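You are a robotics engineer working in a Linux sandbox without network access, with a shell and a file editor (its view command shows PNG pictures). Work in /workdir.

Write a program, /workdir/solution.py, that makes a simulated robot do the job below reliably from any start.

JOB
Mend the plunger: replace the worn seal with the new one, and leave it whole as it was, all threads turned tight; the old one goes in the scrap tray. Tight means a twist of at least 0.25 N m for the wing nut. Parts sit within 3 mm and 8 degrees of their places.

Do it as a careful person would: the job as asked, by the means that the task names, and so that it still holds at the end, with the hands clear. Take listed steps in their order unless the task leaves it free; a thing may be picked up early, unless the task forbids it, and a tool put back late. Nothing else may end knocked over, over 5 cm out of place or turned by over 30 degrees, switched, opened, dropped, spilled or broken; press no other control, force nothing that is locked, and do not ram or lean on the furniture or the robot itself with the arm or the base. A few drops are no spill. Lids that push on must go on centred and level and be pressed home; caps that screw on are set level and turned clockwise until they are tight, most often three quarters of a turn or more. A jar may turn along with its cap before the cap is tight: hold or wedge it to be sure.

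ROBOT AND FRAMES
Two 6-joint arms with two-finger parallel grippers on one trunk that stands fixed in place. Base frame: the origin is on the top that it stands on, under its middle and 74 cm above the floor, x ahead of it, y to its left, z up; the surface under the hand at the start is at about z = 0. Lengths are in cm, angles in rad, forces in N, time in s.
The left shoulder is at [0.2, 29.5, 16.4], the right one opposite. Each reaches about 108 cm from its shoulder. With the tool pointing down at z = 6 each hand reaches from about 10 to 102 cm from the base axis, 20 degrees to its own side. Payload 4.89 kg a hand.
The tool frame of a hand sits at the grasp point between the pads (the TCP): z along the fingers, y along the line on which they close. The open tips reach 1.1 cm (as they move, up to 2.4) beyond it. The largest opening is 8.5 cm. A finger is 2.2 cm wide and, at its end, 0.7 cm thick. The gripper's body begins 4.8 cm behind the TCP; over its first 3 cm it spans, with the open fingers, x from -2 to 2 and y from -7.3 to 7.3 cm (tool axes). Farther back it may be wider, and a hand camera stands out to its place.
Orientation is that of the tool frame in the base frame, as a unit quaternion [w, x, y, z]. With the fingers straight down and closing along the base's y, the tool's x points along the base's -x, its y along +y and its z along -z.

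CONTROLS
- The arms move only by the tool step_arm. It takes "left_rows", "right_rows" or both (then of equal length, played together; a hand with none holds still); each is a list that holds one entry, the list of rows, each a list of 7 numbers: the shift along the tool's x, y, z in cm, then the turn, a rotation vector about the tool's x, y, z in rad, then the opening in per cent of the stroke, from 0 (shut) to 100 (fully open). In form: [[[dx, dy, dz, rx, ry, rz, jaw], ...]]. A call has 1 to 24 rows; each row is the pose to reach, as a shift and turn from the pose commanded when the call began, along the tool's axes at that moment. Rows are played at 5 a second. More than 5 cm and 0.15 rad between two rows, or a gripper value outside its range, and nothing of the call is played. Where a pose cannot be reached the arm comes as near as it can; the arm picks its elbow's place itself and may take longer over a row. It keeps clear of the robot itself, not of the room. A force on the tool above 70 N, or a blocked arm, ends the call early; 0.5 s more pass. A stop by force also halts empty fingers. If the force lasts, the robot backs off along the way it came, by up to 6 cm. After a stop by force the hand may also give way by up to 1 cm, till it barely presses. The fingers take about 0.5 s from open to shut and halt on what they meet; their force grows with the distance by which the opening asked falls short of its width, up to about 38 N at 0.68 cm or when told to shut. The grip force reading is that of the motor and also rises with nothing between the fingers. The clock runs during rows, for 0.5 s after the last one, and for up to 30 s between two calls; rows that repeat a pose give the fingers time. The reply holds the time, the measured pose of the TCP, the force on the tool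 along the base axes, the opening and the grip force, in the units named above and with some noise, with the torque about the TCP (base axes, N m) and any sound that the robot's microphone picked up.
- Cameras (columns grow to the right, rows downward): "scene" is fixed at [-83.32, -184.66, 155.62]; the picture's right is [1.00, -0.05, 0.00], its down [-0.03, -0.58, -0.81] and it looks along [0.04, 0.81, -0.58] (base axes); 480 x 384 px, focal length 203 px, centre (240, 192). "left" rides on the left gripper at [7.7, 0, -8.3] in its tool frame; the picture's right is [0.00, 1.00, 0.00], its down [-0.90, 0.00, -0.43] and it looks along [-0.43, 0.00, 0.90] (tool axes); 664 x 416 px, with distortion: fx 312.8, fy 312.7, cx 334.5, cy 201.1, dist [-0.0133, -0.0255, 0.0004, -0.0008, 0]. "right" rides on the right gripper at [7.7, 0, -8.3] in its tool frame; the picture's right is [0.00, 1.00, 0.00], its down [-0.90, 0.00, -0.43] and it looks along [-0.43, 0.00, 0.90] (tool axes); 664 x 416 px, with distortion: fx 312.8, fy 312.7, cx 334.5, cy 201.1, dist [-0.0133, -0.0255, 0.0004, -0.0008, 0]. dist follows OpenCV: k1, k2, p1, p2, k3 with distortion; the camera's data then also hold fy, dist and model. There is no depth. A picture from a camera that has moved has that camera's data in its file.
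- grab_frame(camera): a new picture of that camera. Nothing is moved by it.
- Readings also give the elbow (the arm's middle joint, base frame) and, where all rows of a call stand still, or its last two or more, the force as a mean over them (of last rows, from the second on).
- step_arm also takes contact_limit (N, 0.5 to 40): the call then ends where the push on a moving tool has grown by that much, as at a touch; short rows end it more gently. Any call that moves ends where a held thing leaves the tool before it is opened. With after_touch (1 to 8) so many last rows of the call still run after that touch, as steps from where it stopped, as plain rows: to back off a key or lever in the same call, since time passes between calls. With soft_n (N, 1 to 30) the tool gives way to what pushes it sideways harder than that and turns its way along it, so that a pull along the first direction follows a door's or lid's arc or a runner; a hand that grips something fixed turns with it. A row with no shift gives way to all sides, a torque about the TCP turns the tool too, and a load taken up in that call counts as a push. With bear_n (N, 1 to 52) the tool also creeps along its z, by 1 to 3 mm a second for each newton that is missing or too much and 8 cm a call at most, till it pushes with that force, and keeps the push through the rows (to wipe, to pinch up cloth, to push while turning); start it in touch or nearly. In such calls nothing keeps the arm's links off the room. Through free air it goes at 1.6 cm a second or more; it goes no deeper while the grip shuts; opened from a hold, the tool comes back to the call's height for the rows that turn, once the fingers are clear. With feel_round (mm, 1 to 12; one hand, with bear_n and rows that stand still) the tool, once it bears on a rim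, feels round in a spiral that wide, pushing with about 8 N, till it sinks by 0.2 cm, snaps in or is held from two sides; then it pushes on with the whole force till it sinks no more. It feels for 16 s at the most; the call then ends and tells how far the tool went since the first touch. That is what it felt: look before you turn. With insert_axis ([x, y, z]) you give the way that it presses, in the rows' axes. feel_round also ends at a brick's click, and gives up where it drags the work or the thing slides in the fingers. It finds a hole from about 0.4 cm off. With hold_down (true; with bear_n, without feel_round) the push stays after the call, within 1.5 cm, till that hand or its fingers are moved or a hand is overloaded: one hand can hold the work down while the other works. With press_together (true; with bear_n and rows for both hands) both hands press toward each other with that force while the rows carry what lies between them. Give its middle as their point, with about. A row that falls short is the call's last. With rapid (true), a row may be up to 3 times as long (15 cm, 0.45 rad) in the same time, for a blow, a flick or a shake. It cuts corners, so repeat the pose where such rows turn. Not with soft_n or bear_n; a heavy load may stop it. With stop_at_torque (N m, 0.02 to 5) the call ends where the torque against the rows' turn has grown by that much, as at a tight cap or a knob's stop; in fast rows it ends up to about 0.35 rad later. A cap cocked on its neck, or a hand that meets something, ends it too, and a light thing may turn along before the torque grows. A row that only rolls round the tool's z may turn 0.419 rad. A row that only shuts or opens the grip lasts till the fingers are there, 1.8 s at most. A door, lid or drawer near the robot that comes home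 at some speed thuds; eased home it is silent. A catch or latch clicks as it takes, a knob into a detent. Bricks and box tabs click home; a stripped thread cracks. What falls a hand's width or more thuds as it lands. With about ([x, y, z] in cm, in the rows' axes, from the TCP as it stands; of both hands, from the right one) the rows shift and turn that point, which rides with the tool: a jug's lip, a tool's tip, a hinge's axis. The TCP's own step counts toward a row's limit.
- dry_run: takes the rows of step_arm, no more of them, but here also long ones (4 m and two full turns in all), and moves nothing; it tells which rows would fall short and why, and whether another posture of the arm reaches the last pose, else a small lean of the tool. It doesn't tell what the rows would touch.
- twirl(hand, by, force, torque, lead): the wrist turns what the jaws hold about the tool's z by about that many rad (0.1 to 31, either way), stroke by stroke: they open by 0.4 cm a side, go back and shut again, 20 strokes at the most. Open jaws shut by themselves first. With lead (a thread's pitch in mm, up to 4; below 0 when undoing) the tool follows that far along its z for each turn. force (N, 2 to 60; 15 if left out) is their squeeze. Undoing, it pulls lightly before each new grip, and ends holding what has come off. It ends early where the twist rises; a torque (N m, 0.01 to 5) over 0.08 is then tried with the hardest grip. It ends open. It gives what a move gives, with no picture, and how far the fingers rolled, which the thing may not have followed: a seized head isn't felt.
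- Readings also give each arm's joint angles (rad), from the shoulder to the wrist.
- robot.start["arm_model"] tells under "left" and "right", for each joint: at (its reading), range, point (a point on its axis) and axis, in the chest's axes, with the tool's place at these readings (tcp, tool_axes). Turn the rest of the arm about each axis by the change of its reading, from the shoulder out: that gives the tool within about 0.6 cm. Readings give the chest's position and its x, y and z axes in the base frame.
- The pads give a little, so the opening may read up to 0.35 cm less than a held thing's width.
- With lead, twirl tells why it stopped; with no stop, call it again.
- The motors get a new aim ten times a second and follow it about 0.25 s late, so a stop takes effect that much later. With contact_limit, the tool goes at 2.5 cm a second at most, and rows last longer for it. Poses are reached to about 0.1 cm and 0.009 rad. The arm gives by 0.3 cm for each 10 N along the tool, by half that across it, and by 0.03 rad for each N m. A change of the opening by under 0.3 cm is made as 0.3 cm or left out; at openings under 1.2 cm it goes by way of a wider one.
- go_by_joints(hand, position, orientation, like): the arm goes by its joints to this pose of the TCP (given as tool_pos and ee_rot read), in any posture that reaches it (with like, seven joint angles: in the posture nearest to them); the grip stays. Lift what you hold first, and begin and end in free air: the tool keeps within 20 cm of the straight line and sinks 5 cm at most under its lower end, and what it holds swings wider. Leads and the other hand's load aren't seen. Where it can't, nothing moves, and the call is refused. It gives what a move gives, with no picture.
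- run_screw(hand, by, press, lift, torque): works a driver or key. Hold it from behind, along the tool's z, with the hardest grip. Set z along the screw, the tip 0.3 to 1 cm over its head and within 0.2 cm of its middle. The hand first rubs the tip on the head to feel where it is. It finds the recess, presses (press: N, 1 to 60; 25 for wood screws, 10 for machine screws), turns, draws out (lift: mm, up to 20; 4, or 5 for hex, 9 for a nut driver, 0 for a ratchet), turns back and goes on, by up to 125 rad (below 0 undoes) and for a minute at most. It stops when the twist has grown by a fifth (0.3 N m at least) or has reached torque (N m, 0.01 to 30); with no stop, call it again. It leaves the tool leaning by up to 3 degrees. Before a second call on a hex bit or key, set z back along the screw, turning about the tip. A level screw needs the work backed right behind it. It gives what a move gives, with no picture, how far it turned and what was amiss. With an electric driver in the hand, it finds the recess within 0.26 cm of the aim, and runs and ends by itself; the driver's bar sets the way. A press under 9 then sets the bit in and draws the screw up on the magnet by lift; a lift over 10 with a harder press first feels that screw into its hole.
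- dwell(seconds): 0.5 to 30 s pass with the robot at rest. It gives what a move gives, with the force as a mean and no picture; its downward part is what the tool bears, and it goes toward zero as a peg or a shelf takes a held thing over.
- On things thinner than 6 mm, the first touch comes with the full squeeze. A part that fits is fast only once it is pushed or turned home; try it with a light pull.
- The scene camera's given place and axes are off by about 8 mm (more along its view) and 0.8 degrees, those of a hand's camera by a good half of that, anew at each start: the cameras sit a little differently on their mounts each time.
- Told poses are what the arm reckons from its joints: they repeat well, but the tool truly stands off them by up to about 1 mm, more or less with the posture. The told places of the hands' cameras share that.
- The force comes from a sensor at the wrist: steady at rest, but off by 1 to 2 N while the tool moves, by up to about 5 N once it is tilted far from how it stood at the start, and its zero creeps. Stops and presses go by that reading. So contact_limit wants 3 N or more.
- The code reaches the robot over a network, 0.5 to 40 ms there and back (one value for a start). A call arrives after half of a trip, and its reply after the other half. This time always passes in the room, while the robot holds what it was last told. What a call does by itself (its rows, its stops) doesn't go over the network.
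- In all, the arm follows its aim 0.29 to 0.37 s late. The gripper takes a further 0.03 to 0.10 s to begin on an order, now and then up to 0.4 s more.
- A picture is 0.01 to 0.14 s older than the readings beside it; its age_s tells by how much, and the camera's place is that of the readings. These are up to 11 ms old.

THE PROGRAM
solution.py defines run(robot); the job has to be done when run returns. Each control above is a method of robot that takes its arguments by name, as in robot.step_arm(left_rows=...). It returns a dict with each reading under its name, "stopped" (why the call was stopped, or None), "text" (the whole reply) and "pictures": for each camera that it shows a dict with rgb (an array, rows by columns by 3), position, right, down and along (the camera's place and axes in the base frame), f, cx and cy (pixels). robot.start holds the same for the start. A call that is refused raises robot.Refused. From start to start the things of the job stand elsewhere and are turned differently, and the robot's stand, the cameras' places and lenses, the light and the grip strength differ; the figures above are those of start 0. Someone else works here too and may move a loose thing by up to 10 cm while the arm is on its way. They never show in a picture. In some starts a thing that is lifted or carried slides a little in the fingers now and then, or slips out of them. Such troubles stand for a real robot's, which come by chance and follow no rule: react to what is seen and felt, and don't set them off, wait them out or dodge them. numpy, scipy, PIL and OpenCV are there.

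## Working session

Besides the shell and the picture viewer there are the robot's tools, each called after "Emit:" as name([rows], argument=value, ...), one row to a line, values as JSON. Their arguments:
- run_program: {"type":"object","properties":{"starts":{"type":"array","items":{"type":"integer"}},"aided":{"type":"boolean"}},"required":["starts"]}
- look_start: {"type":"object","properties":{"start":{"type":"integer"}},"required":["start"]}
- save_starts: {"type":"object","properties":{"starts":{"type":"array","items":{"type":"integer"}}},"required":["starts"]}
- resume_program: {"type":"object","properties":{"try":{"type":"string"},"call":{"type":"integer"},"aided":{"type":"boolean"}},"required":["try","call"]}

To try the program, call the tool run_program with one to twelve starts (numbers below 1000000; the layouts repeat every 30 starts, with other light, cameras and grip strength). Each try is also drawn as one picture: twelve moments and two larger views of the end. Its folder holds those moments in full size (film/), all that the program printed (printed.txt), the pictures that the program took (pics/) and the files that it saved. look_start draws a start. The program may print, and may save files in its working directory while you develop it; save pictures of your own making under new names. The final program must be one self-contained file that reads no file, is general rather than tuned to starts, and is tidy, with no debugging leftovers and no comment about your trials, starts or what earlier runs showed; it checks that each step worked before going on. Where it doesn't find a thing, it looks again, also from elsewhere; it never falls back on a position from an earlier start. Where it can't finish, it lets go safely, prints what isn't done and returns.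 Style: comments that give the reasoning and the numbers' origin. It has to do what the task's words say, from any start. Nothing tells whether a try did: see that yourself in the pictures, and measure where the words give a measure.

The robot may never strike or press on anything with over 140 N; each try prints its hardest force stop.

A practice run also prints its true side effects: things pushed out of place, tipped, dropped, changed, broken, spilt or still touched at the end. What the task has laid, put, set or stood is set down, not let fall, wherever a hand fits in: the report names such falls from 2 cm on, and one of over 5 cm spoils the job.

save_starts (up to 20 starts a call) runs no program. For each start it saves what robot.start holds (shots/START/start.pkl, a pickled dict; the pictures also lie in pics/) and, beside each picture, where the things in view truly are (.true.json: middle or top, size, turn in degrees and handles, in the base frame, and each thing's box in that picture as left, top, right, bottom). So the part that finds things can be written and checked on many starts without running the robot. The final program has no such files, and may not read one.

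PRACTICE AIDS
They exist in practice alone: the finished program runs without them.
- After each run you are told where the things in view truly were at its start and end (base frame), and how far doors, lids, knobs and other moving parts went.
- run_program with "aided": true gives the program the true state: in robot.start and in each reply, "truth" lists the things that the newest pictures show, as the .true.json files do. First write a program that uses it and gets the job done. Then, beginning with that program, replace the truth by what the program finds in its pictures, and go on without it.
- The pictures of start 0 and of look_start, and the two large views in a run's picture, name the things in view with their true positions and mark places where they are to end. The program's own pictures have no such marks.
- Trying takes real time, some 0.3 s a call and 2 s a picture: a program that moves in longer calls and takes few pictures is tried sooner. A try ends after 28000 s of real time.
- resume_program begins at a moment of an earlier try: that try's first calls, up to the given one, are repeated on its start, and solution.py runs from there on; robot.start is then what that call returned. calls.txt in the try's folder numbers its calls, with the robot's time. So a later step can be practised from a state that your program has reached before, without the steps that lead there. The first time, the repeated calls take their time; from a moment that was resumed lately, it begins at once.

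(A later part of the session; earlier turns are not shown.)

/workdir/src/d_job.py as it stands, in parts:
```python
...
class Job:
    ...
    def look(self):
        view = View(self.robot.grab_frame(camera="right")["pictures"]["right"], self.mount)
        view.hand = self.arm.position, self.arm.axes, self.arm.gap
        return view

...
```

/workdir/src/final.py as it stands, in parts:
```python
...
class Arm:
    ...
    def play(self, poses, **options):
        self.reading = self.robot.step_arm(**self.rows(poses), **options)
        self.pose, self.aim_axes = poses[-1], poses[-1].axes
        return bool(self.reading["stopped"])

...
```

View /workdir/m.png

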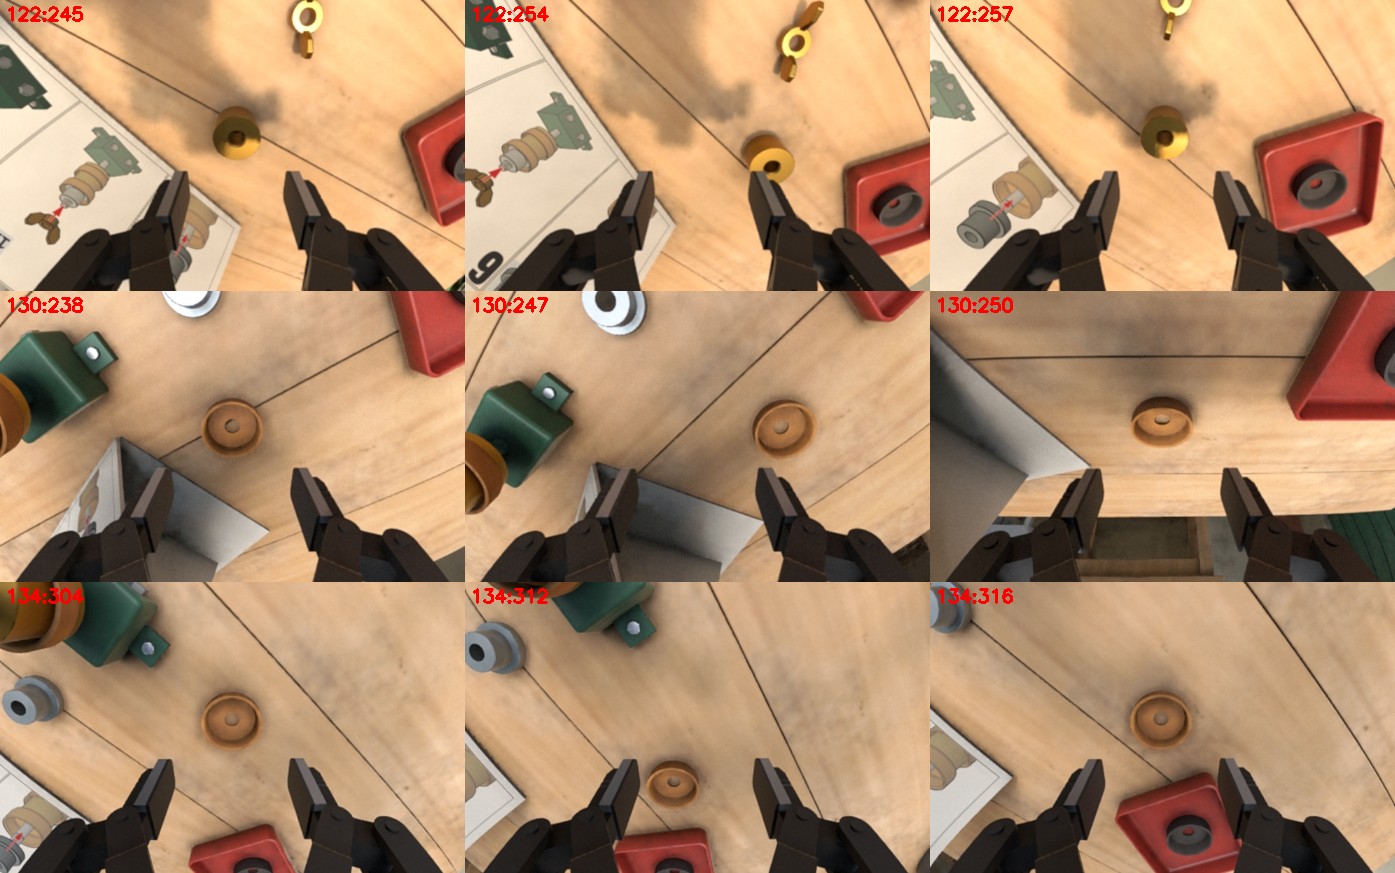

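Emit:
run_program(starts=[151,153,156,158,161,163,165,166,167], aided=false)

```text
start 151: the program ran to its end; ended at 706 s after 329 calls; force stops 0; side effects: none; picture: runs/040_start151/film.png
truly, at the start (base frame, cm): new seal middle [24.1, -16.7, 0.8], turned 51.0 degrees; brass spacer middle [30.0, -2.0, 8.4], turned -90.0 degrees; seal middle [30.0, -2.0, 10.6], turned -90.0 degrees; follower middle [30.0, -2.0, 11.5], turned -90.0 degrees; wing nut middle [30.0, -2.0, 14.2], turned -90.0 degrees; worn seal middle [30.0, -2.0, 7.4], turned -90.0 degrees; scrap tray top [36.9, 31.3, 0.4], turned -89.0 degrees; leaflet middle [55.1, -26.4, 13.3], turned -95.0 degrees; scrap tray middle [36.9, 31.3, 1.2], turned -89.0 degrees
truly, at the end (base frame, cm): new seal middle [30.0, -2.0, 7.4], turned 44.0 degrees; brass spacer middle [30.1, -2.0, 8.4], turned -105.0 degrees; seal middle [30.0, -1.9, 10.6], turned -78.0 degrees; follower middle [30.0, -2.0, 11.5], turned -47.0 degrees; wing nut middle [30.0, -2.0, 14.2], turned -51.0 degrees; worn seal middle [36.7, 31.3, 1.2], turned -89.0 degrees; scrap tray top [36.9, 31.3, 0.4], turned -89.0 degrees; scrap tray middle [36.9, 31.3, 1.2], turned -89.0 degrees
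Mishap: the follower slipped out.
Done: the new seal is in, the wing nut tight and the worn seal in the scrap tray.

start 153: the program ran to its end; ended at 738 s after 360 calls; force stops 0; side effects: none; picture: runs/040_start153/film.png
truly, at the start (base frame, cm): new seal middle [24.2, -31.6, 0.8], turned -23.0 degrees; brass spacer middle [30.0, -12.0, 8.4], turned -90.0 degrees; seal middle [30.0, -12.0, 10.6], turned -90.0 degrees; follower middle [30.0, -12.0, 11.5], turned -90.0 degrees; wing nut middle [30.0, -12.0, 14.2], turned -90.0 degrees; worn seal middle [30.0, -12.0, 7.4], turned -90.0 degrees; scrap tray top [27.3, 11.5, 0.4], turned -97.0 degrees; leaflet middle [51.2, -20.0, 13.3], turned -100.0 degrees
truly, at the end (base frame, cm): new seal middle [30.0, -11.9, 7.4], turned 21.0 degrees; brass spacer middle [29.9, -11.9, 8.4], turned -91.0 degrees; seal middle [29.9, -11.9, 10.6], turned -91.0 degrees; follower middle [30.0, -11.9, 11.5], turned -91.0 degrees; wing nut middle [30.0, -12.0, 14.2], turned 88.0 degrees; worn seal middle [27.1, 11.5, 1.2], turned -128.0 degrees; scrap tray top [27.3, 11.5, 0.4], turned -97.0 degrees; scrap tray middle [27.3, 11.5, 1.2], turned -97.0 degrees; leaflet middle [51.2, -20.0, 13.3], turned -100.0 degrees
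Done: the new seal is in, the wing nut tight and the worn seal in the scrap tray.

start 156: the program ran to its end; ended at 728 s after 335 calls; force stops 0; side effects: none; picture: runs/040_start156/film.png
truly, at the start (base frame, cm): new seal middle [24.3, -10.6, 0.8], turned -16.0 degrees; brass spacer middle [30.0, -2.0, 8.4], turned -90.0 degrees; seal middle [30.0, -2.0, 10.6], turned -90.0 degrees; follower middle [30.0, -2.0, 11.5], turned -90.0 degrees; wing nut middle [30.0, -2.0, 14.2], turned -90.0 degrees; worn seal middle [30.0, -2.0, 7.4], turned -90.0 degrees; leaflet middle [53.0, -2.0, 13.3], turned -96.0 degrees
truly, at the end (base frame, cm): new seal middle [30.0, -2.1, 7.4], turned -15.0 degrees; brass spacer middle [30.1, -2.1, 8.4], turned -91.0 degrees; seal middle [30.0, -2.1, 10.6], turned -76.0 degrees; follower middle [30.0, -2.0, 11.5], turned -105.0 degrees; wing nut middle [30.0, -2.0, 14.2], turned 102.0 degrees; worn seal middle [24.0, 16.8, 1.2], turned -95.0 degrees; scrap tray top [23.9, 16.9, 0.4], turned -80.0 degrees; scrap tray middle [23.9, 16.9, 1.2], turned -80.0 degrees; leaflet middle [53.0, -2.0, 13.3], turned -96.0 degrees
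Done: the new seal is in, the wing nut tight and the worn seal in the scrap tray.

start 158: the program ran to its end; ended at 736 s after 360 calls; force stops 0; side effects: none; picture: runs/040_start158/film.png
truly, at the start (base frame, cm): new seal middle [20.4, -25.0, 0.8], turned -80.0 degrees; brass spacer middle [30.0, 3.0, 8.4], turned -90.0 degrees; seal middle [30.0, 3.0, 10.6], turned -90.0 degrees; follower middle [30.0, 3.0, 11.5], turned -90.0 degrees; wing nut middle [30.0, 3.0, 14.2], turned -90.0 degrees; worn seal middle [30.0, 3.0, 7.4], turned -90.0 degrees; scrap tray top [32.0, 22.2, 0.4], turned -53.0 degrees; leaflet middle [55.5, -12.9, 13.3], turned -98.0 degrees; scrap tray middle [32.0, 22.2, 1.2], turned -53.0 degrees
truly, at the end (base frame, cm): new seal middle [30.1, 3.1, 7.4], turned -51.0 degrees; brass spacer middle [30.0, 2.9, 8.4], turned -90.0 degrees; seal middle [30.0, 3.0, 10.6], turned -90.0 degrees; follower middle [30.0, 3.0, 11.5], turned -90.0 degrees; wing nut middle [30.0, 3.0, 14.2], turned -7.0 degrees; worn seal middle [31.9, 22.0, 1.2], turned -98.0 degrees; scrap tray top [32.0, 22.2, 0.4], turned -53.0 degrees; scrap tray middle [32.0, 22.2, 1.2], turned -53.0 degrees; leaflet middle [55.5, -12.9, 13.3], turned -98.0 degrees
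Done: the new seal is in, the wing nut tight and the worn seal in the scrap tray.

start 161: the program ran to its end; ended at 708 s after 337 calls; force stops 0; side effects: none; picture: runs/040_start161/film.png
truly, at the start (base frame, cm): new seal middle [34.5, -20.2, 0.8], turned 6.0 degrees; brass spacer middle [25.0, -7.0, 8.4], turned -90.0 degrees; seal middle [25.0, -7.0, 10.6], turned -90.0 degrees; follower middle [25.0, -7.0, 11.5], turned -90.0 degrees; wing nut middle [25.0, -7.0, 14.2], turned -90.0 degrees; worn seal middle [25.0, -7.0, 7.4], turned -90.0 degrees; scrap tray top [18.4, 17.1, 0.4], turned -126.0 degrees; leaflet middle [53.8, -21.4, 13.3], turned -87.0 degrees
truly, at the end (base frame, cm): new seal middle [25.0, -7.1, 7.4], turned -9.0 degrees; brass spacer middle [25.0, -7.0, 8.4], turned -90.0 degrees; seal middle [25.0, -7.0, 10.6], turned -90.0 degrees; follower middle [25.0, -7.1, 11.5], turned -77.0 degrees; wing nut middle [25.0, -7.0, 14.2], turned 87.0 degrees; worn seal middle [18.3, 17.1, 1.2], turned -21.0 degrees; scrap tray top [18.4, 17.1, 0.4], turned -126.0 degrees; scrap tray middle [18.4, 17.1, 1.2], turned -126.0 degrees
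Mishap: the new seal could not be gripped.
Done: the new seal is in, the wing nut tight and the worn seal in the scrap tray.

start 163: the program ran to its end; ended at 752 s after 350 calls; force stops 0; side effects: none; picture: runs/040_start163/film.png
truly, at the start (base frame, cm): new seal middle [19.7, -18.1, 0.8], turned -100.0 degrees; leaflet middle [46.1, -23.8, 13.3], turned -93.0 degrees
truly, at the end (base frame, cm): new seal middle [20.0, -6.9, 7.4], turned -99.0 degrees; brass spacer middle [20.0, -7.0, 8.4], turned -104.0 degrees; seal middle [20.0, -6.9, 10.6], turned -105.0 degrees; follower middle [20.0, -7.0, 11.5], turned -89.0 degrees; wing nut middle [20.0, -7.0, 14.2], turned 102.0 degrees; worn seal middle [13.3, 16.3, 1.2], turned -19.0 degrees; scrap tray top [13.4, 16.2, 0.4], turned -126.0 degrees; scrap tray middle [13.4, 16.2, 1.2], turned -126.0 degrees
Mishap: the spacer could not be gripped.
Mishap: the spacer slipped out.
Done: the new seal is in, the wing nut tight and the worn seal in the scrap tray.

start 165: the program ran to its end; ended at 725 s after 357 calls; force stops 0; side effects: none; picture: runs/040_start165/film.png
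truly, at the start (base frame, cm): new seal middle [23.3, -25.3, 0.8], turned 145.0 degrees; brass spacer middle [30.0, -2.0, 8.4], turned -90.0 degrees; seal middle [30.0, -2.0, 10.6], turned -90.0 degrees; follower middle [30.0, -2.0, 11.5], turned -90.0 degrees; wing nut middle [30.0, -2.0, 14.2], turned -90.0 degrees; worn seal middle [30.0, -2.0, 7.4], turned -90.0 degrees; scrap tray top [38.9, 23.3, 0.4], turned -68.0 degrees; leaflet middle [54.9, -25.7, 13.3], turned -72.0 degrees; scrap tray middle [38.9, 23.3, 1.2], turned -68.0 degrees
truly, at the end (base frame, cm): new seal middle [30.0, -2.0, 7.4], turned 159.0 degrees; brass spacer middle [30.0, -2.0, 8.4], turned -105.0 degrees; seal middle [30.0, -2.1, 10.6], turned -90.0 degrees; follower middle [30.1, -2.0, 11.5], turned -90.0 degrees; wing nut middle [30.0, -2.0, 14.2], turned 2.0 degrees; worn seal middle [38.8, 23.2, 1.2], turned -101.0 degrees; scrap tray top [38.9, 23.3, 0.4], turned -68.0 degrees; scrap tray middle [38.9, 23.3, 1.2], turned -68.0 degrees
Done: the new seal is in, the wing nut tight and the worn seal in the scrap tray.

start 166: the program ran to its end; ended at 786 s after 335 calls; force stops 0; side effects: none; picture: runs/040_start166/film.png
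truly, at the start (base frame, cm): new seal middle [30.0, -20.9, 0.8], turned -143.0 degrees; brass spacer middle [30.0, -2.0, 8.4], turned -90.0 degrees; seal middle [30.0, -2.0, 10.6], turned -90.0 degrees; follower middle [30.0, -2.0, 11.5], turned -90.0 degrees; wing nut middle [30.0, -2.0, 14.2], turned -90.0 degrees; worn seal middle [30.0, -2.0, 7.4], turned -90.0 degrees; scrap tray top [23.5, 21.4, 0.4], turned -115.0 degrees; leaflet middle [55.7, -12.0, 13.3], turned -94.0 degrees
truly, at the end (base frame, cm): new seal middle [30.0, -2.1, 7.4], turned -128.0 degrees; brass spacer middle [29.9, -2.0, 8.4], turned -91.0 degrees; seal middle [30.0, -1.9, 10.6], turned -47.0 degrees; follower middle [30.0, -2.0, 11.5], turned -91.0 degrees; wing nut middle [30.0, -2.0, 14.2], turned 118.0 degrees; worn seal middle [23.5, 21.3, 1.2], turned -130.0 degrees; scrap tray top [23.5, 21.4, 0.4], turned -115.0 degrees; scrap tray middle [23.5, 21.4, 1.2], turned -115.0 degrees
Mishap: the upper seal could not be gripped.
Done: the new seal is in, the wing nut tight and the worn seal in the scrap tray.

start 167: the program ran to its end; ended at 773 s after 368 calls; force stops 0; side effects: none; picture: runs/040_start167/film.png
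truly, at the start (base frame, cm): new seal middle [26.8, -18.5, 0.8], turned -130.0 degrees; brass spacer middle [25.0, -7.0, 8.4], turned -90.0 degrees; seal middle [25.0, -7.0, 10.6], turned -90.0 degrees; follower middle [25.0, -7.0, 11.5], turned -90.0 degrees; wing nut middle [25.0, -7.0, 14.2], turned -90.0 degrees; worn seal middle [25.0, -7.0, 7.4], turned -90.0 degrees; scrap tray top [40.7, 14.9, 0.4], turned -108.0 degrees; leaflet middle [51.6, -23.3, 13.3], turned -99.0 degrees; scrap tray middle [40.7, 14.9, 1.2], turned -108.0 degrees
truly, at the end (base frame, cm): new seal middle [25.0, -7.1, 7.4], turned 109.0 degrees; brass spacer middle [24.9, -7.0, 8.4], turned -90.0 degrees; seal middle [25.0, -6.9, 10.6], turned -90.0 degrees; follower middle [25.0, -7.0, 11.5], turned -90.0 degrees; wing nut middle [25.0, -7.0, 14.2], turned 118.0 degrees; worn seal middle [40.6, 15.0, 1.2], turned -122.0 degrees; scrap tray top [40.7, 14.9, 0.4], turned -108.0 degrees; scrap tray middle [40.7, 14.9, 1.2], turned -108.0 degrees; leaflet middle [51.6, -23.3, 13.3], turned -99.0 degrees
Mishap: the new seal did not come down where it should.
Done: the new seal is in, the wing nut tight and the worn seal in the scrap tray.
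```

Emit:
run_program(starts=[168,170,171,173,174,175,176,177,179], aided=false)

```text
start 168: the program ran to its end; ended at 700 s after 329 calls; force stops 0; side effects: none; picture: runs/041_start168/film.png
truly, at the start (base frame, cm): new seal middle [20.9, 2.3, 0.8], turned -118.0 degrees; brass spacer middle [30.0, 3.0, 8.4], turned -90.0 degrees; seal middle [30.0, 3.0, 10.6], turned -90.0 degrees; follower middle [30.0, 3.0, 11.5], turned -90.0 degrees; wing nut middle [30.0, 3.0, 14.2], turned -90.0 degrees; worn seal middle [30.0, 3.0, 7.4], turned -90.0 degrees; scrap tray top [26.9, 38.5, 0.4], turned -105.0 degrees; leaflet middle [49.7, -4.1, 13.3], turned -79.0 degrees
truly, at the end (base frame, cm): new seal middle [30.0, 2.9, 7.4], turned -102.0 degrees; brass spacer middle [30.0, 2.9, 8.4], turned -89.0 degrees; seal middle [30.0, 3.0, 10.6], turned -89.0 degrees; follower middle [30.0, 2.9, 11.5], turned -89.0 degrees; wing nut middle [30.0, 3.0, 14.2], turned 110.0 degrees; worn seal middle [26.7, 38.4, 1.2], turned -120.0 degrees; scrap tray top [26.9, 38.5, 0.4], turned -105.0 degrees; scrap tray middle [26.9, 38.5, 1.2], turned -105.0 degrees
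Done: the new seal is in, the wing nut tight and the worn seal in the scrap tray.

start 170: the program ran to its end; ended at 774 s after 373 calls; force stops 0; side effects: none; picture: runs/041_start170/film.png
truly, at the start (base frame, cm): new seal middle [28.8, -5.5, 0.8], turned 148.0 degrees; scrap tray top [32.1, 12.3, 0.4], turned -91.0 degrees; leaflet middle [48.5, -30.8, 13.3], turned -87.0 degrees; scrap tray middle [32.1, 12.3, 1.2], turned -91.0 degrees
truly, at the end (base frame, cm): new seal middle [19.9, -12.0, 7.4], turned 133.0 degrees; brass spacer middle [19.9, -11.9, 8.4], turned -89.0 degrees; seal middle [20.0, -11.9, 10.6], turned -76.0 degrees; follower middle [20.0, -11.9, 11.5], turned -92.0 degrees; wing nut middle [20.0, -12.0, 14.2], turned 100.0 degrees; worn seal middle [31.9, 12.4, 1.2], turned -106.0 degrees; scrap tray top [32.1, 12.3, 0.4], turned -91.0 degrees; scrap tray middle [32.1, 12.3, 1.2], turned -91.0 degrees
Mishap: the wing nut slipped out.
Mishap: the follower slipped out.
Done: the new seal is in, the wing nut tight and the worn seal in the scrap tray.

start 171: the program ran to its end; ended at 765 s after 386 calls; force stops 0; side effects: none; picture: runs/041_start171/film.png
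truly, at the start (base frame, cm): new seal middle [21.1, -23.4, 0.8], turned 28.0 degrees; brass spacer middle [30.0, -12.0, 8.4], turned -90.0 degrees; seal middle [30.0, -12.0, 10.6], turned -90.0 degrees; follower middle [30.0, -12.0, 11.5], turned -90.0 degrees; wing nut middle [30.0, -12.0, 14.2], turned -90.0 degrees; worn seal middle [30.0, -12.0, 7.4], turned -90.0 degrees; scrap tray top [43.1, 22.6, 0.4], turned -88.0 degrees; leaflet middle [48.4, -32.6, 13.3], turned -94.0 degrees; scrap tray middle [43.1, 22.6, 1.2], turned -88.0 degrees
truly, at the end (base frame, cm): new seal middle [30.1, -11.9, 7.4], turned 42.0 degrees; brass spacer middle [30.0, -12.0, 8.4], turned -93.0 degrees; seal middle [30.0, -12.0, 10.6], turned -92.0 degrees; follower middle [30.0, -11.9, 11.5], turned -91.0 degrees; wing nut middle [30.0, -12.0, 14.2], turned 95.0 degrees; worn seal middle [43.0, 22.6, 1.2], turned -120.0 degrees; scrap tray top [43.1, 22.6, 0.4], turned -88.0 degrees; scrap tray middle [43.1, 22.6, 1.2], turned -88.0 degrees
Mishap: the wing nut could not be gripped.
Mishap: the wing nut is not where the hand can take it.
Done: the new seal is in, the wing nut tight and the worn seal in the scrap tray.

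start 173: the program ran to its end; ended at 850 s after 403 calls; force stops 0; side effects: none; picture: runs/041_start173/film.png
truly, at the start (base frame, cm): brass spacer middle [20.0, -12.0, 8.4], turned -90.0 degrees; seal middle [20.0, -12.0, 10.6], turned -90.0 degrees; follower middle [20.0, -12.0, 11.5], turned -90.0 degrees; wing nut middle [20.0, -12.0, 14.2], turned -90.0 degrees; worn seal middle [20.0, -12.0, 7.4], turned -90.0 degrees; scrap tray top [29.2, -7.2, 0.4], turned 96.0 degrees; leaflet middle [48.7, -25.4, 13.3], turned -93.0 degrees; scrap tray middle [29.2, -7.2, 1.2], turned 96.0 degrees
truly, at the end (base frame, cm): new seal middle [20.0, -11.9, 7.4], turned -164.0 degrees; brass spacer middle [19.9, -12.0, 8.4], turned -79.0 degrees; seal middle [20.0, -12.0, 10.6], turned -95.0 degrees; follower middle [20.0, -11.9, 11.5], turned -79.0 degrees; wing nut middle [20.0, -12.0, 14.2], turned -73.0 degrees; worn seal middle [29.1, -7.1, 1.2], turned -159.0 degrees; scrap tray top [29.2, -7.2, 0.4], turned 96.0 degrees; scrap tray middle [29.2, -7.2, 1.2], turned 96.0 degrees; leaflet middle [48.7, -25.4, 13.3], turned -93.0 degrees
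Mishap: the wing nut slipped out.
Mishap: the spacer slipped out.
Mishap: the follower slipped out.
Mishap: the follower slipped out.
Done: the new seal is in, the wing nut tight and the worn seal in the scrap tray.

start 174: the program ran to its end; ended at 684 s after 327 calls; force stops 0; side effects: none; picture: runs/041_start174/film.png
truly, at the start (base frame, cm): brass spacer middle [30.0, -12.0, 8.4], turned -90.0 degrees; seal middle [30.0, -12.0, 10.6], turned -90.0 degrees; follower middle [30.0, -12.0, 11.5], turned -90.0 degrees; wing nut middle [30.0, -12.0, 14.2], turned -90.0 degrees; worn seal middle [30.0, -12.0, 7.4], turned -90.0 degrees; scrap tray top [43.1, 21.7, 0.4], turned -81.0 degrees; leaflet middle [49.9, -20.8, 13.3], turned -84.0 degrees; scrap tray middle [43.1, 21.7, 1.2], turned -81.0 degrees
truly, at the end (base frame, cm): new seal middle [30.0, -12.0, 7.4], turned 45.0 degrees; brass spacer middle [30.0, -12.0, 8.4], turned -94.0 degrees; seal middle [30.0, -12.0, 10.6], turned -91.0 degrees; follower middle [30.0, -12.0, 11.5], turned -93.0 degrees; wing nut middle [30.0, -12.0, 14.2], turned 73.0 degrees; worn seal middle [43.2, 21.7, 1.2], turned -82.0 degrees; scrap tray top [43.1, 21.7, 0.4], turned -81.0 degrees; scrap tray middle [43.1, 21.7, 1.2], turned -81.0 degrees
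Done: the new seal is in, the wing nut tight and the worn seal in the scrap tray.

start 175: the program ran to its end; ended at 745 s after 349 calls; force stops 0; side effects: none; picture: runs/041_start175/film.png
truly, at the start (base frame, cm): new seal middle [34.1, -4.8, 0.8], turned 98.0 degrees; brass spacer middle [25.0, -7.0, 8.4], turned -90.0 degrees; seal middle [25.0, -7.0, 10.6], turned -90.0 degrees; follower middle [25.0, -7.0, 11.5], turned -90.0 degrees; wing nut middle [25.0, -7.0, 14.2], turned -90.0 degrees; worn seal middle [25.0, -7.0, 7.4], turned -90.0 degrees; scrap tray top [27.1, 11.9, 0.4], turned -69.0 degrees; leaflet middle [49.4, -32.0, 13.3], turned -99.0 degrees; scrap tray middle [27.1, 11.9, 1.2], turned -69.0 degrees
truly, at the end (base frame, cm): new seal middle [25.0, -7.0, 7.4], turned 84.0 degrees; brass spacer middle [25.1, -7.0, 8.4], turned 20.0 degrees; seal middle [24.9, -7.0, 10.6], turned -78.0 degrees; follower middle [25.0, -7.0, 11.5], turned -101.0 degrees; wing nut middle [25.0, -7.0, 14.2], turned 89.0 degrees; worn seal middle [27.0, 11.9, 1.2], turned -83.0 degrees; scrap tray top [27.1, 11.9, 0.4], turned -69.0 degrees; scrap tray middle [27.1, 11.9, 1.2], turned -69.0 degrees
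Mishap: the spacer could not be gripped.
Done: the new seal is in, the wing nut tight and the worn seal in the scrap tray.

start 176: the program ran to its end; ended at 767 s after 351 calls; force stops 0; side effects: none; picture: runs/041_start176/film.png
truly, at the start (base frame, cm): new seal middle [36.8, 9.6, 0.8], turned 1.0 degrees; brass spacer middle [30.0, 3.0, 8.4], turned -90.0 degrees; seal middle [30.0, 3.0, 10.6], turned -90.0 degrees; follower middle [30.0, 3.0, 11.5], turned -90.0 degrees; wing nut middle [30.0, 3.0, 14.2], turned -90.0 degrees; worn seal middle [30.0, 3.0, 7.4], turned -90.0 degrees; scrap tray top [34.2, 29.4, 0.4], turned -53.0 degrees; leaflet middle [56.9, -17.8, 13.3], turned -97.0 degrees; scrap tray middle [34.2, 29.4, 1.2], turned -53.0 degrees
truly, at the end (base frame, cm): new seal middle [30.1, 3.0, 7.4], turned -88.0 degrees; brass spacer middle [30.0, 2.9, 8.4], turned -91.0 degrees; seal middle [30.1, 3.0, 10.6], turned -91.0 degrees; follower middle [30.0, 2.9, 11.5], turned -105.0 degrees; wing nut middle [30.0, 3.0, 14.2], turned 119.0 degrees; worn seal middle [34.2, 29.3, 1.2], turned -98.0 degrees; scrap tray top [34.2, 29.4, 0.4], turned -53.0 degrees; scrap tray middle [34.2, 29.4, 1.2], turned -53.0 degrees
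Done: the new seal is in, the wing nut tight and the worn seal in the scrap tray.

start 177: the program ran to its end; ended at 708 s after 320 calls; force stops 0; side effects: none; picture: runs/041_start177/film.png
truly, at the start (base frame, cm): scrap tray top [39.2, 16.1, 0.4], turned -54.0 degrees; leaflet middle [51.8, -20.4, 13.3], turned -77.0 degrees; scrap tray middle [39.2, 16.1, 1.2], turned -54.0 degrees
truly, at the end (base frame, cm): new seal middle [25.0, -2.0, 7.4], turned 167.0 degrees; brass spacer middle [25.1, -2.0, 8.4], turned -103.0 degrees; seal middle [25.1, -2.0, 10.6], turned -69.0 degrees; follower middle [25.0, -2.1, 11.5], turned -104.0 degrees; wing nut middle [25.0, -2.0, 14.2], turned 90.0 degrees; worn seal middle [39.2, 16.0, 1.2], turned -99.0 degrees; scrap tray top [39.2, 16.1, 0.4], turned -54.0 degrees; scrap tray middle [39.2, 16.1, 1.2], turned -54.0 degrees; leaflet middle [51.8, -20.4, 13.3], turned -77.0 degrees
Done: the new seal is in, the wing nut tight and the worn seal in the scrap tray.

start 179: the program ran to its end; ended at 750 s after 336 calls; force stops 0; side effects: none; picture: runs/041_start179/film.png
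truly, at the start (base frame, cm): new seal middle [17.3, -10.2, 0.8], turned -30.0 degrees; brass spacer middle [30.0, 3.0, 8.4], turned -90.0 degrees; seal middle [30.0, 3.0, 10.6], turned -90.0 degrees; follower middle [30.0, 3.0, 11.5], turned -90.0 degrees; wing nut middle [30.0, 3.0, 14.2], turned -90.0 degrees; worn seal middle [30.0, 3.0, 7.4], turned -90.0 degrees; scrap tray top [24.7, 21.8, 0.4], turned -104.0 degrees; leaflet middle [60.0, -9.0, 13.3], turned -91.0 degrees
truly, at the end (base frame, cm): new seal middle [30.1, 3.0, 7.4], turned -30.0 degrees; brass spacer middle [30.0, 3.0, 8.4], turned -90.0 degrees; seal middle [30.1, 2.9, 10.6], turned -78.0 degrees; follower middle [30.0, 3.0, 11.5], turned -90.0 degrees; wing nut middle [30.0, 3.0, 14.2], turned 86.0 degrees; worn seal middle [24.6, 21.8, 1.2], turned -119.0 degrees; scrap tray top [24.7, 21.8, 0.4], turned -104.0 degrees; scrap tray middle [24.7, 21.8, 1.2], turned -104.0 degrees
Mishap: the upper seal could not be gripped.
Done: the new seal is in, the wing nut tight and the worn seal in the scrap tray.
```

```bash
cd /workdir; for s in 161 163 166 167 171 175 179; do d=$(ls -d runs/04[01]_start$s); echo -n "$s: "; ls $d/pics | grep right.png | sed 's/_right.png//' | tail -n +10 | tr '\n' ' '; echo; done; awk '$1>=140 && $1<=235' runs/040_start167/calls.txt | sed 's/step_arm/S/;s/dry_run/d/;s/grab_frame/PIC/;s/ s / /' | tr '\n' ';'
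```

```text
161: 188 199 208 211 230 248 267 286 304 360 383 386 
163: 186 198 216 225 229 239 243 245 263 282 301 319 375 397 400 
166: 186 197 217 236 245 248 267 286 304 360 381 384 
167: 188 201 231 252 272 290 309 327 383 416 419 
171: 189 222 238 257 277 295 314 323 327 330 333 337 339 357 412 433 436 
175: 190 199 213 232 240 245 266 284 302 320 376 396 399 
179: 187 196 215 234 243 247 266 285 303 359 380 383 
140 294.9 S;141 297.1 S;142 297.4 d;143 302.8 S;144 304.0 S;145 309.2 S;146 310.2 S;147 312.6 S;148 313.8 S;149 319.0 S;150 323.0 S;151 323.2 d;152 327.0 S;153 327.1 PIC;154 329.3 S;155 332.5 S;156 335.0 S;157 336.2 S;158 338.4 S;159 340.0 d;160 340.2 d;161 340.4 d;162 342.0 S;163 347.0 S;164 348.6 S;165 348.6 PIC;166 350.9 S;167 354.6 S;168 355.8 S;169 357.6 S;170 357.9 d;171 360.1 S;172 363.8 S;173 367.4 S;174 369.6 S;175 372.8 S;176 375.1 S;177 377.3 S;178 377.6 d;179 377.9 d;180 378.2 d;181 378.4 d;182 378.7 d;183 380.7 S;184 384.9 S;185 387.1 S;186 390.3 S;187 392.4 S;188 393.6 S;189 395.8 S;190 399.6 d;191 403.0 S;192 403.0 PIC;193 405.2 S;194 408.8 S;195 410.0 S;196 411.6 S;197 411.9 d;198 413.5 S;199 416.9 S;200 418.1 S;201 420.5 S;202 422.9 S;203 435.3 S;204 436.8 S;205 438.0 S;206 440.8 S;207 442.3 d;208 445.9 S;209 449.5 S;210 450.9 S;211 450.9 PIC;212 452.9 S;213 456.4 S;214 457.6 S;215 459.3 S;216 459.5 d;217 461.3 S;218 466.7 S;219 467.9 S;220 470.3 S;221 474.1 S;222 478.3 S;223 481.7 S;224 482.9 S;225 485.5 S;226 489.7 d;227 491.9 S;228 493.3 S;229 493.4 PIC;230 495.6 S;231 499.2 S;232 500.4 S;233 502.2 S;234 502.5 d;235 504.3 S;
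```

```bash
cd /workdir; python - <<'EOF'
import cv2,numpy as np,glob
def sheet(spec,name,f=.5):
    rows=[]
    for s,ps in spec:
        r=[]; d=glob.glob(f'runs/04[01]_start{s}')[0]
        for p in ps:
            im=cv2.imread(f'{d}/pics/{p:03d}_right.png'); im=cv2.resize(im,None,fx=f,fy=f,interpolation=cv2.INTER_AREA); cv2.putText(im,f'{s}:{p}',(5,18),0,.55,(0,0,255),2); r.append(im)
        rows.append(np.hstack(r))
    cv2.imwrite(name,np.vstack(rows))
sheet([(161,(199,208,211,230)),(163,(216,225,229,239)),(166,(236,245,248,267)),(171,(314,323,327,330)),(171,(333,337,339,357)),(175,(232,240,245,266)),(179,(234,243,247,266))],'m.png')
sheet([(167,(188,201)),(167,(231,252))],'m2.png',.9)
EOF
```

```text
(no output)
```

View /workdir/m.png

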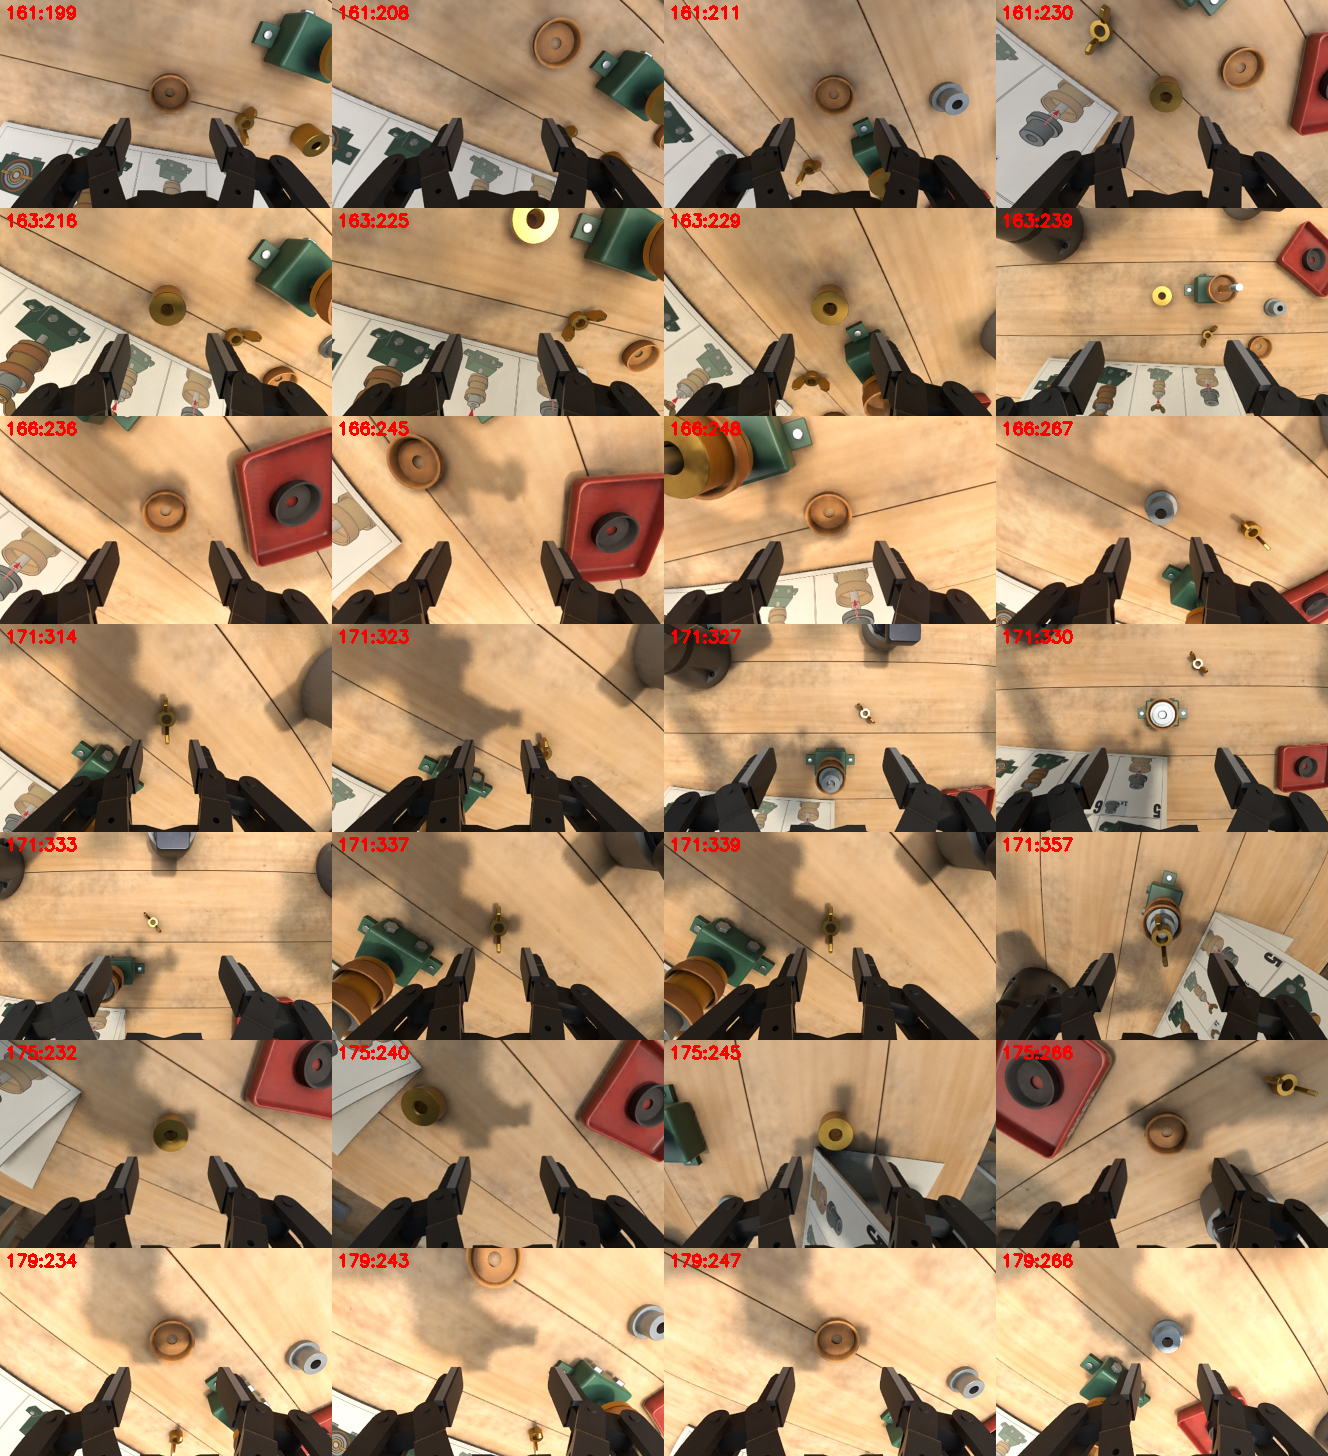

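View /workdir/m2.png

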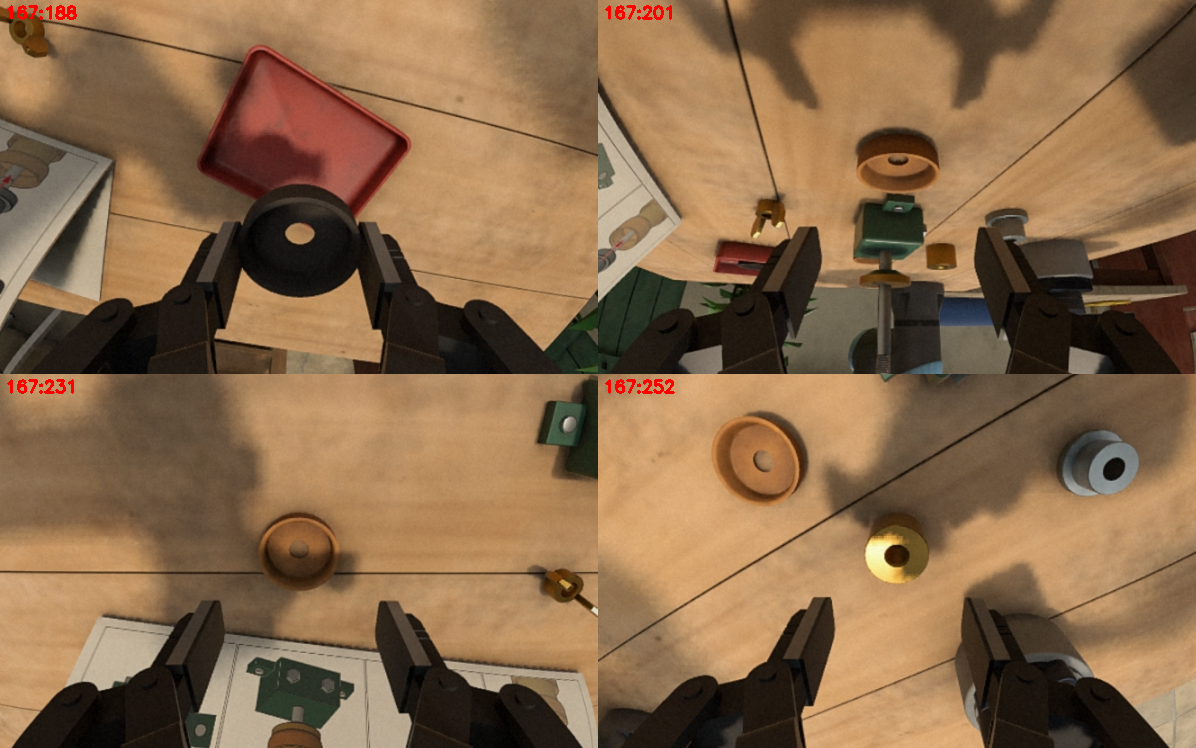

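```bash
cd /workdir; cat > solution.py <<'EOF'
def run(robot):
    s = robot.start
    print({k: s[k] for k in ("stopped", "right_tool_pos", "right_contact_force", "right_finger_gap") if k in s})
    out = robot.grab_frame(camera="right")
    print([(t["name"], t["centre"], t.get("tilt")) for t in out.get("truth", []) if "centre" in t])
EOF
```

```text
(no output)
```

Emit:
resume_program(try="039_start130", call=199, aided=true)

```text
start 130: the program ran to its end; ended at 443 s after 1 calls; force stops 0; side effects: none; picture: runs/042_start130/film.png
truly, at the start (base frame, cm): worn seal middle [30.0, 3.0, 7.4], turned -90.0 degrees; scrap tray top [38.5, 35.4, 0.4], turned -90.0 degrees; leaflet middle [52.3, -12.5, 13.3], turned -70.0 degrees; scrap tray middle [38.5, 35.4, 1.2], turned -90.0 degrees
truly, at the end (base frame, cm): new seal middle [30.1, 3.0, 7.4], turned 110.0 degrees; brass spacer middle [30.0, 2.9, 8.4], turned -90.0 degrees; seal middle [40.6, 13.6, 0.8], turned -165.0 degrees; follower middle [30.1, 16.5, 1.3], turned -90.0 degrees; wing nut middle [18.1, 3.0, 1.4], turned -133.0 degrees; worn seal middle [38.5, 35.3, 1.2], turned -105.0 degrees; scrap tray top [38.5, 35.4, 0.4], turned -90.0 degrees; scrap tray middle [38.5, 35.4, 1.2], turned -90.0 degrees; leaflet middle [52.3, -12.5, 13.3], turned -70.0 degrees
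{'stopped': None, 'right_tool_pos': [40.59, 13.5, 9.46], 'right_contact_force': [0.5, -0.5, -0.3], 'right_finger_gap': 6.88}
[('new seal', [30.1, 3.0, 7.4], 0), ('brass spacer', [30.0, 2.9, 8.4], 0), ('seal', [40.6, 13.6, 0.8], 0), ('follower', [30.1, 16.5, 1.3], 0), ('wing nut', [18.1, 3.0, 1.4], 0), ('worn seal', [38.5, 35.3, 1.2], 0), ('scrap tray', [38.5, 35.4, 1.2], 0), ('leaflet', [52.3, -12.5, 13.3], 0)]
```

Emit:
resume_program(try="039_start130", call=200, aided=true)

```text
start 130: the program ran to its end; ended at 445 s after 1 calls; force stops 0; side effects: none; picture: runs/043_start130/film.png
truly, at the start (base frame, cm): worn seal middle [30.0, 3.0, 7.4], turned -90.0 degrees; scrap tray top [38.5, 35.4, 0.4], turned -90.0 degrees; leaflet middle [52.3, -12.5, 13.3], turned -70.0 degrees; scrap tray middle [38.5, 35.4, 1.2], turned -90.0 degrees
truly, at the end (base frame, cm): new seal middle [30.1, 3.0, 7.4], turned 110.0 degrees; brass spacer middle [30.0, 2.9, 8.4], turned -90.0 degrees; seal middle [46.1, 18.8, 0.8], turned -165.0 degrees; follower middle [30.1, 16.5, 1.3], turned -90.0 degrees; worn seal middle [38.5, 35.3, 1.2], turned -105.0 degrees; scrap tray top [38.5, 35.4, 0.4], turned -90.0 degrees; scrap tray middle [38.5, 35.4, 1.2], turned -90.0 degrees; leaflet middle [52.3, -12.5, 13.3], turned -70.0 degrees
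{'stopped': None, 'right_tool_pos': [40.55, 13.47, 6.41], 'right_contact_force': [0.3, 0.0, 0.0], 'right_finger_gap': 6.88}
[('new seal', [30.1, 3.0, 7.4], 0), ('brass spacer', [30.0, 2.9, 8.4], 0), ('seal', [46.1, 18.8, 0.8], 0), ('follower', [30.1, 16.5, 1.3], 0), ('worn seal', [38.5, 35.3, 1.2], 0), ('scrap tray', [38.5, 35.4, 1.2], 0), ('leaflet', [52.3, -12.5, 13.3], 0)]
```

Emit:
resume_program(try="040_start167", call=175, aided=true)

```text
start 167: the program ran to its end; ended at 373 s after 1 calls; force stops 0; side effects: pp low is still touched; picture: runs/044_start167/film.png
truly, at the start (base frame, cm): new seal middle [26.8, -18.5, 0.8], turned -130.0 degrees; brass spacer middle [25.0, -7.0, 8.4], turned -90.0 degrees; seal middle [25.0, -7.0, 10.6], turned -90.0 degrees; follower middle [25.0, -7.0, 11.5], turned -90.0 degrees; wing nut middle [25.0, -7.0, 14.2], turned -90.0 degrees; worn seal middle [25.0, -7.0, 7.4], turned -90.0 degrees; scrap tray top [40.7, 14.9, 0.4], turned -108.0 degrees; leaflet middle [51.6, -23.3, 13.3], turned -99.0 degrees; scrap tray middle [40.7, 14.9, 1.2], turned -108.0 degrees
truly, at the end (base frame, cm): new seal middle [33.1, 3.0, 1.5], turned 109.0 degrees; brass spacer middle [15.0, 3.0, 1.4], turned 15.0 degrees; seal middle [24.0, 7.5, 0.8], turned -90.0 degrees; follower middle [13.5, -10.4, 1.3], turned -90.0 degrees; wing nut middle [35.9, -7.5, 1.4], turned -123.0 degrees; worn seal middle [40.6, 15.0, 1.2], turned -122.0 degrees; scrap tray top [40.7, 14.9, 0.4], turned -108.0 degrees; scrap tray middle [40.7, 14.9, 1.2], turned -108.0 degrees; leaflet middle [51.6, -23.3, 13.3], turned -99.0 degrees
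{'stopped': None, 'right_tool_pos': [32.46, 3.2, 3.17], 'right_contact_force': [-0.9, -0.1, 1.9], 'right_finger_gap': 5.12}
[('new seal', [33.1, 3.0, 1.5], 0), ('seal', [24.0, 7.5, 0.8], 0), ('follower', [13.5, -10.4, 1.3], 0), ('wing nut', [35.9, -7.5, 1.4], 0), ('worn seal', [40.6, 15.0, 1.2], 0), ('scrap tray', [40.7, 14.9, 1.2], 0), ('leaflet', [51.6, -23.3, 13.3], 0)]
```

```bash
cd /workdir; cp src/final.py solution.py; ls runs | tail -4
```

```text
041_start179
042_start130
043_start130
044_start167
```

```bash
cd /workdir; cmp src/final.py solution.py && echo "final in place"; cat > solution.py <<'EOF'
def run(robot):
    s = robot.start
    print({k: s[k] for k in ("stopped", "right_tool_pos", "right_ee_rot", "right_contact_force", "right_finger_gap") if k in s})
    print([l for l in s["text"].split("\n") if not l.startswith(("left", "right", "chest"))])
EOF
```

```text
final in place
```

Emit:
resume_program(try="040_start167", call=176, aided=true)

```text
start 167: the program ran to its end; ended at 375 s after 0 calls; force stops 0; side effects: pp low is still touched; picture: runs/045_start167/film.png
truly, at the start (base frame, cm): new seal middle [26.8, -18.5, 0.8], turned -130.0 degrees; brass spacer middle [25.0, -7.0, 8.4], turned -90.0 degrees; seal middle [25.0, -7.0, 10.6], turned -90.0 degrees; follower middle [25.0, -7.0, 11.5], turned -90.0 degrees; wing nut middle [25.0, -7.0, 14.2], turned -90.0 degrees; worn seal middle [25.0, -7.0, 7.4], turned -90.0 degrees; scrap tray top [40.7, 14.9, 0.4], turned -108.0 degrees; leaflet middle [51.6, -23.3, 13.3], turned -99.0 degrees; scrap tray middle [40.7, 14.9, 1.2], turned -108.0 degrees
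truly, at the end (base frame, cm): new seal middle [33.3, 3.1, 2.8], turned 109.0 degrees; brass spacer middle [15.0, 3.0, 1.4], turned 15.0 degrees; seal middle [24.0, 7.5, 0.8], turned -90.0 degrees; follower middle [13.5, -10.4, 1.3], turned -90.0 degrees; wing nut middle [35.9, -7.5, 1.4], turned -123.0 degrees; worn seal middle [40.6, 15.0, 1.2], turned -122.0 degrees; scrap tray top [40.7, 14.9, 0.4], turned -108.0 degrees; scrap tray middle [40.7, 14.9, 1.2], turned -108.0 degrees; leaflet middle [51.6, -23.3, 13.3], turned -99.0 degrees
{'stopped': 'stopped in row 5 (right hand): the arm was blocked (forearm on something outside); the commanded pose is now the measured one', 'right_tool_pos': [32.63, 3.23, 4.55], 'right_ee_rot': [0.318, 0.128, 0.939, -0.04], 'right_contact_force': [-0.1, -0.1, 1.1], 'right_finger_gap': 5.12}
['time: 375.1', 'the right forearm leant on something, up to 81 N', 'head pan, tilt: [0.129, 1.103]', 'hardest press of base, trunk or arm so far: 80 N', 'stops so far: 1', 'stopped in row 5 (right hand): the arm was blocked (forearm on something outside); the commanded pose is now the measured one']
```

```bash
cd /workdir; cp src/final.py solution.py; cmp src/final.py solution.py && echo restored
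```

```text
restored
```

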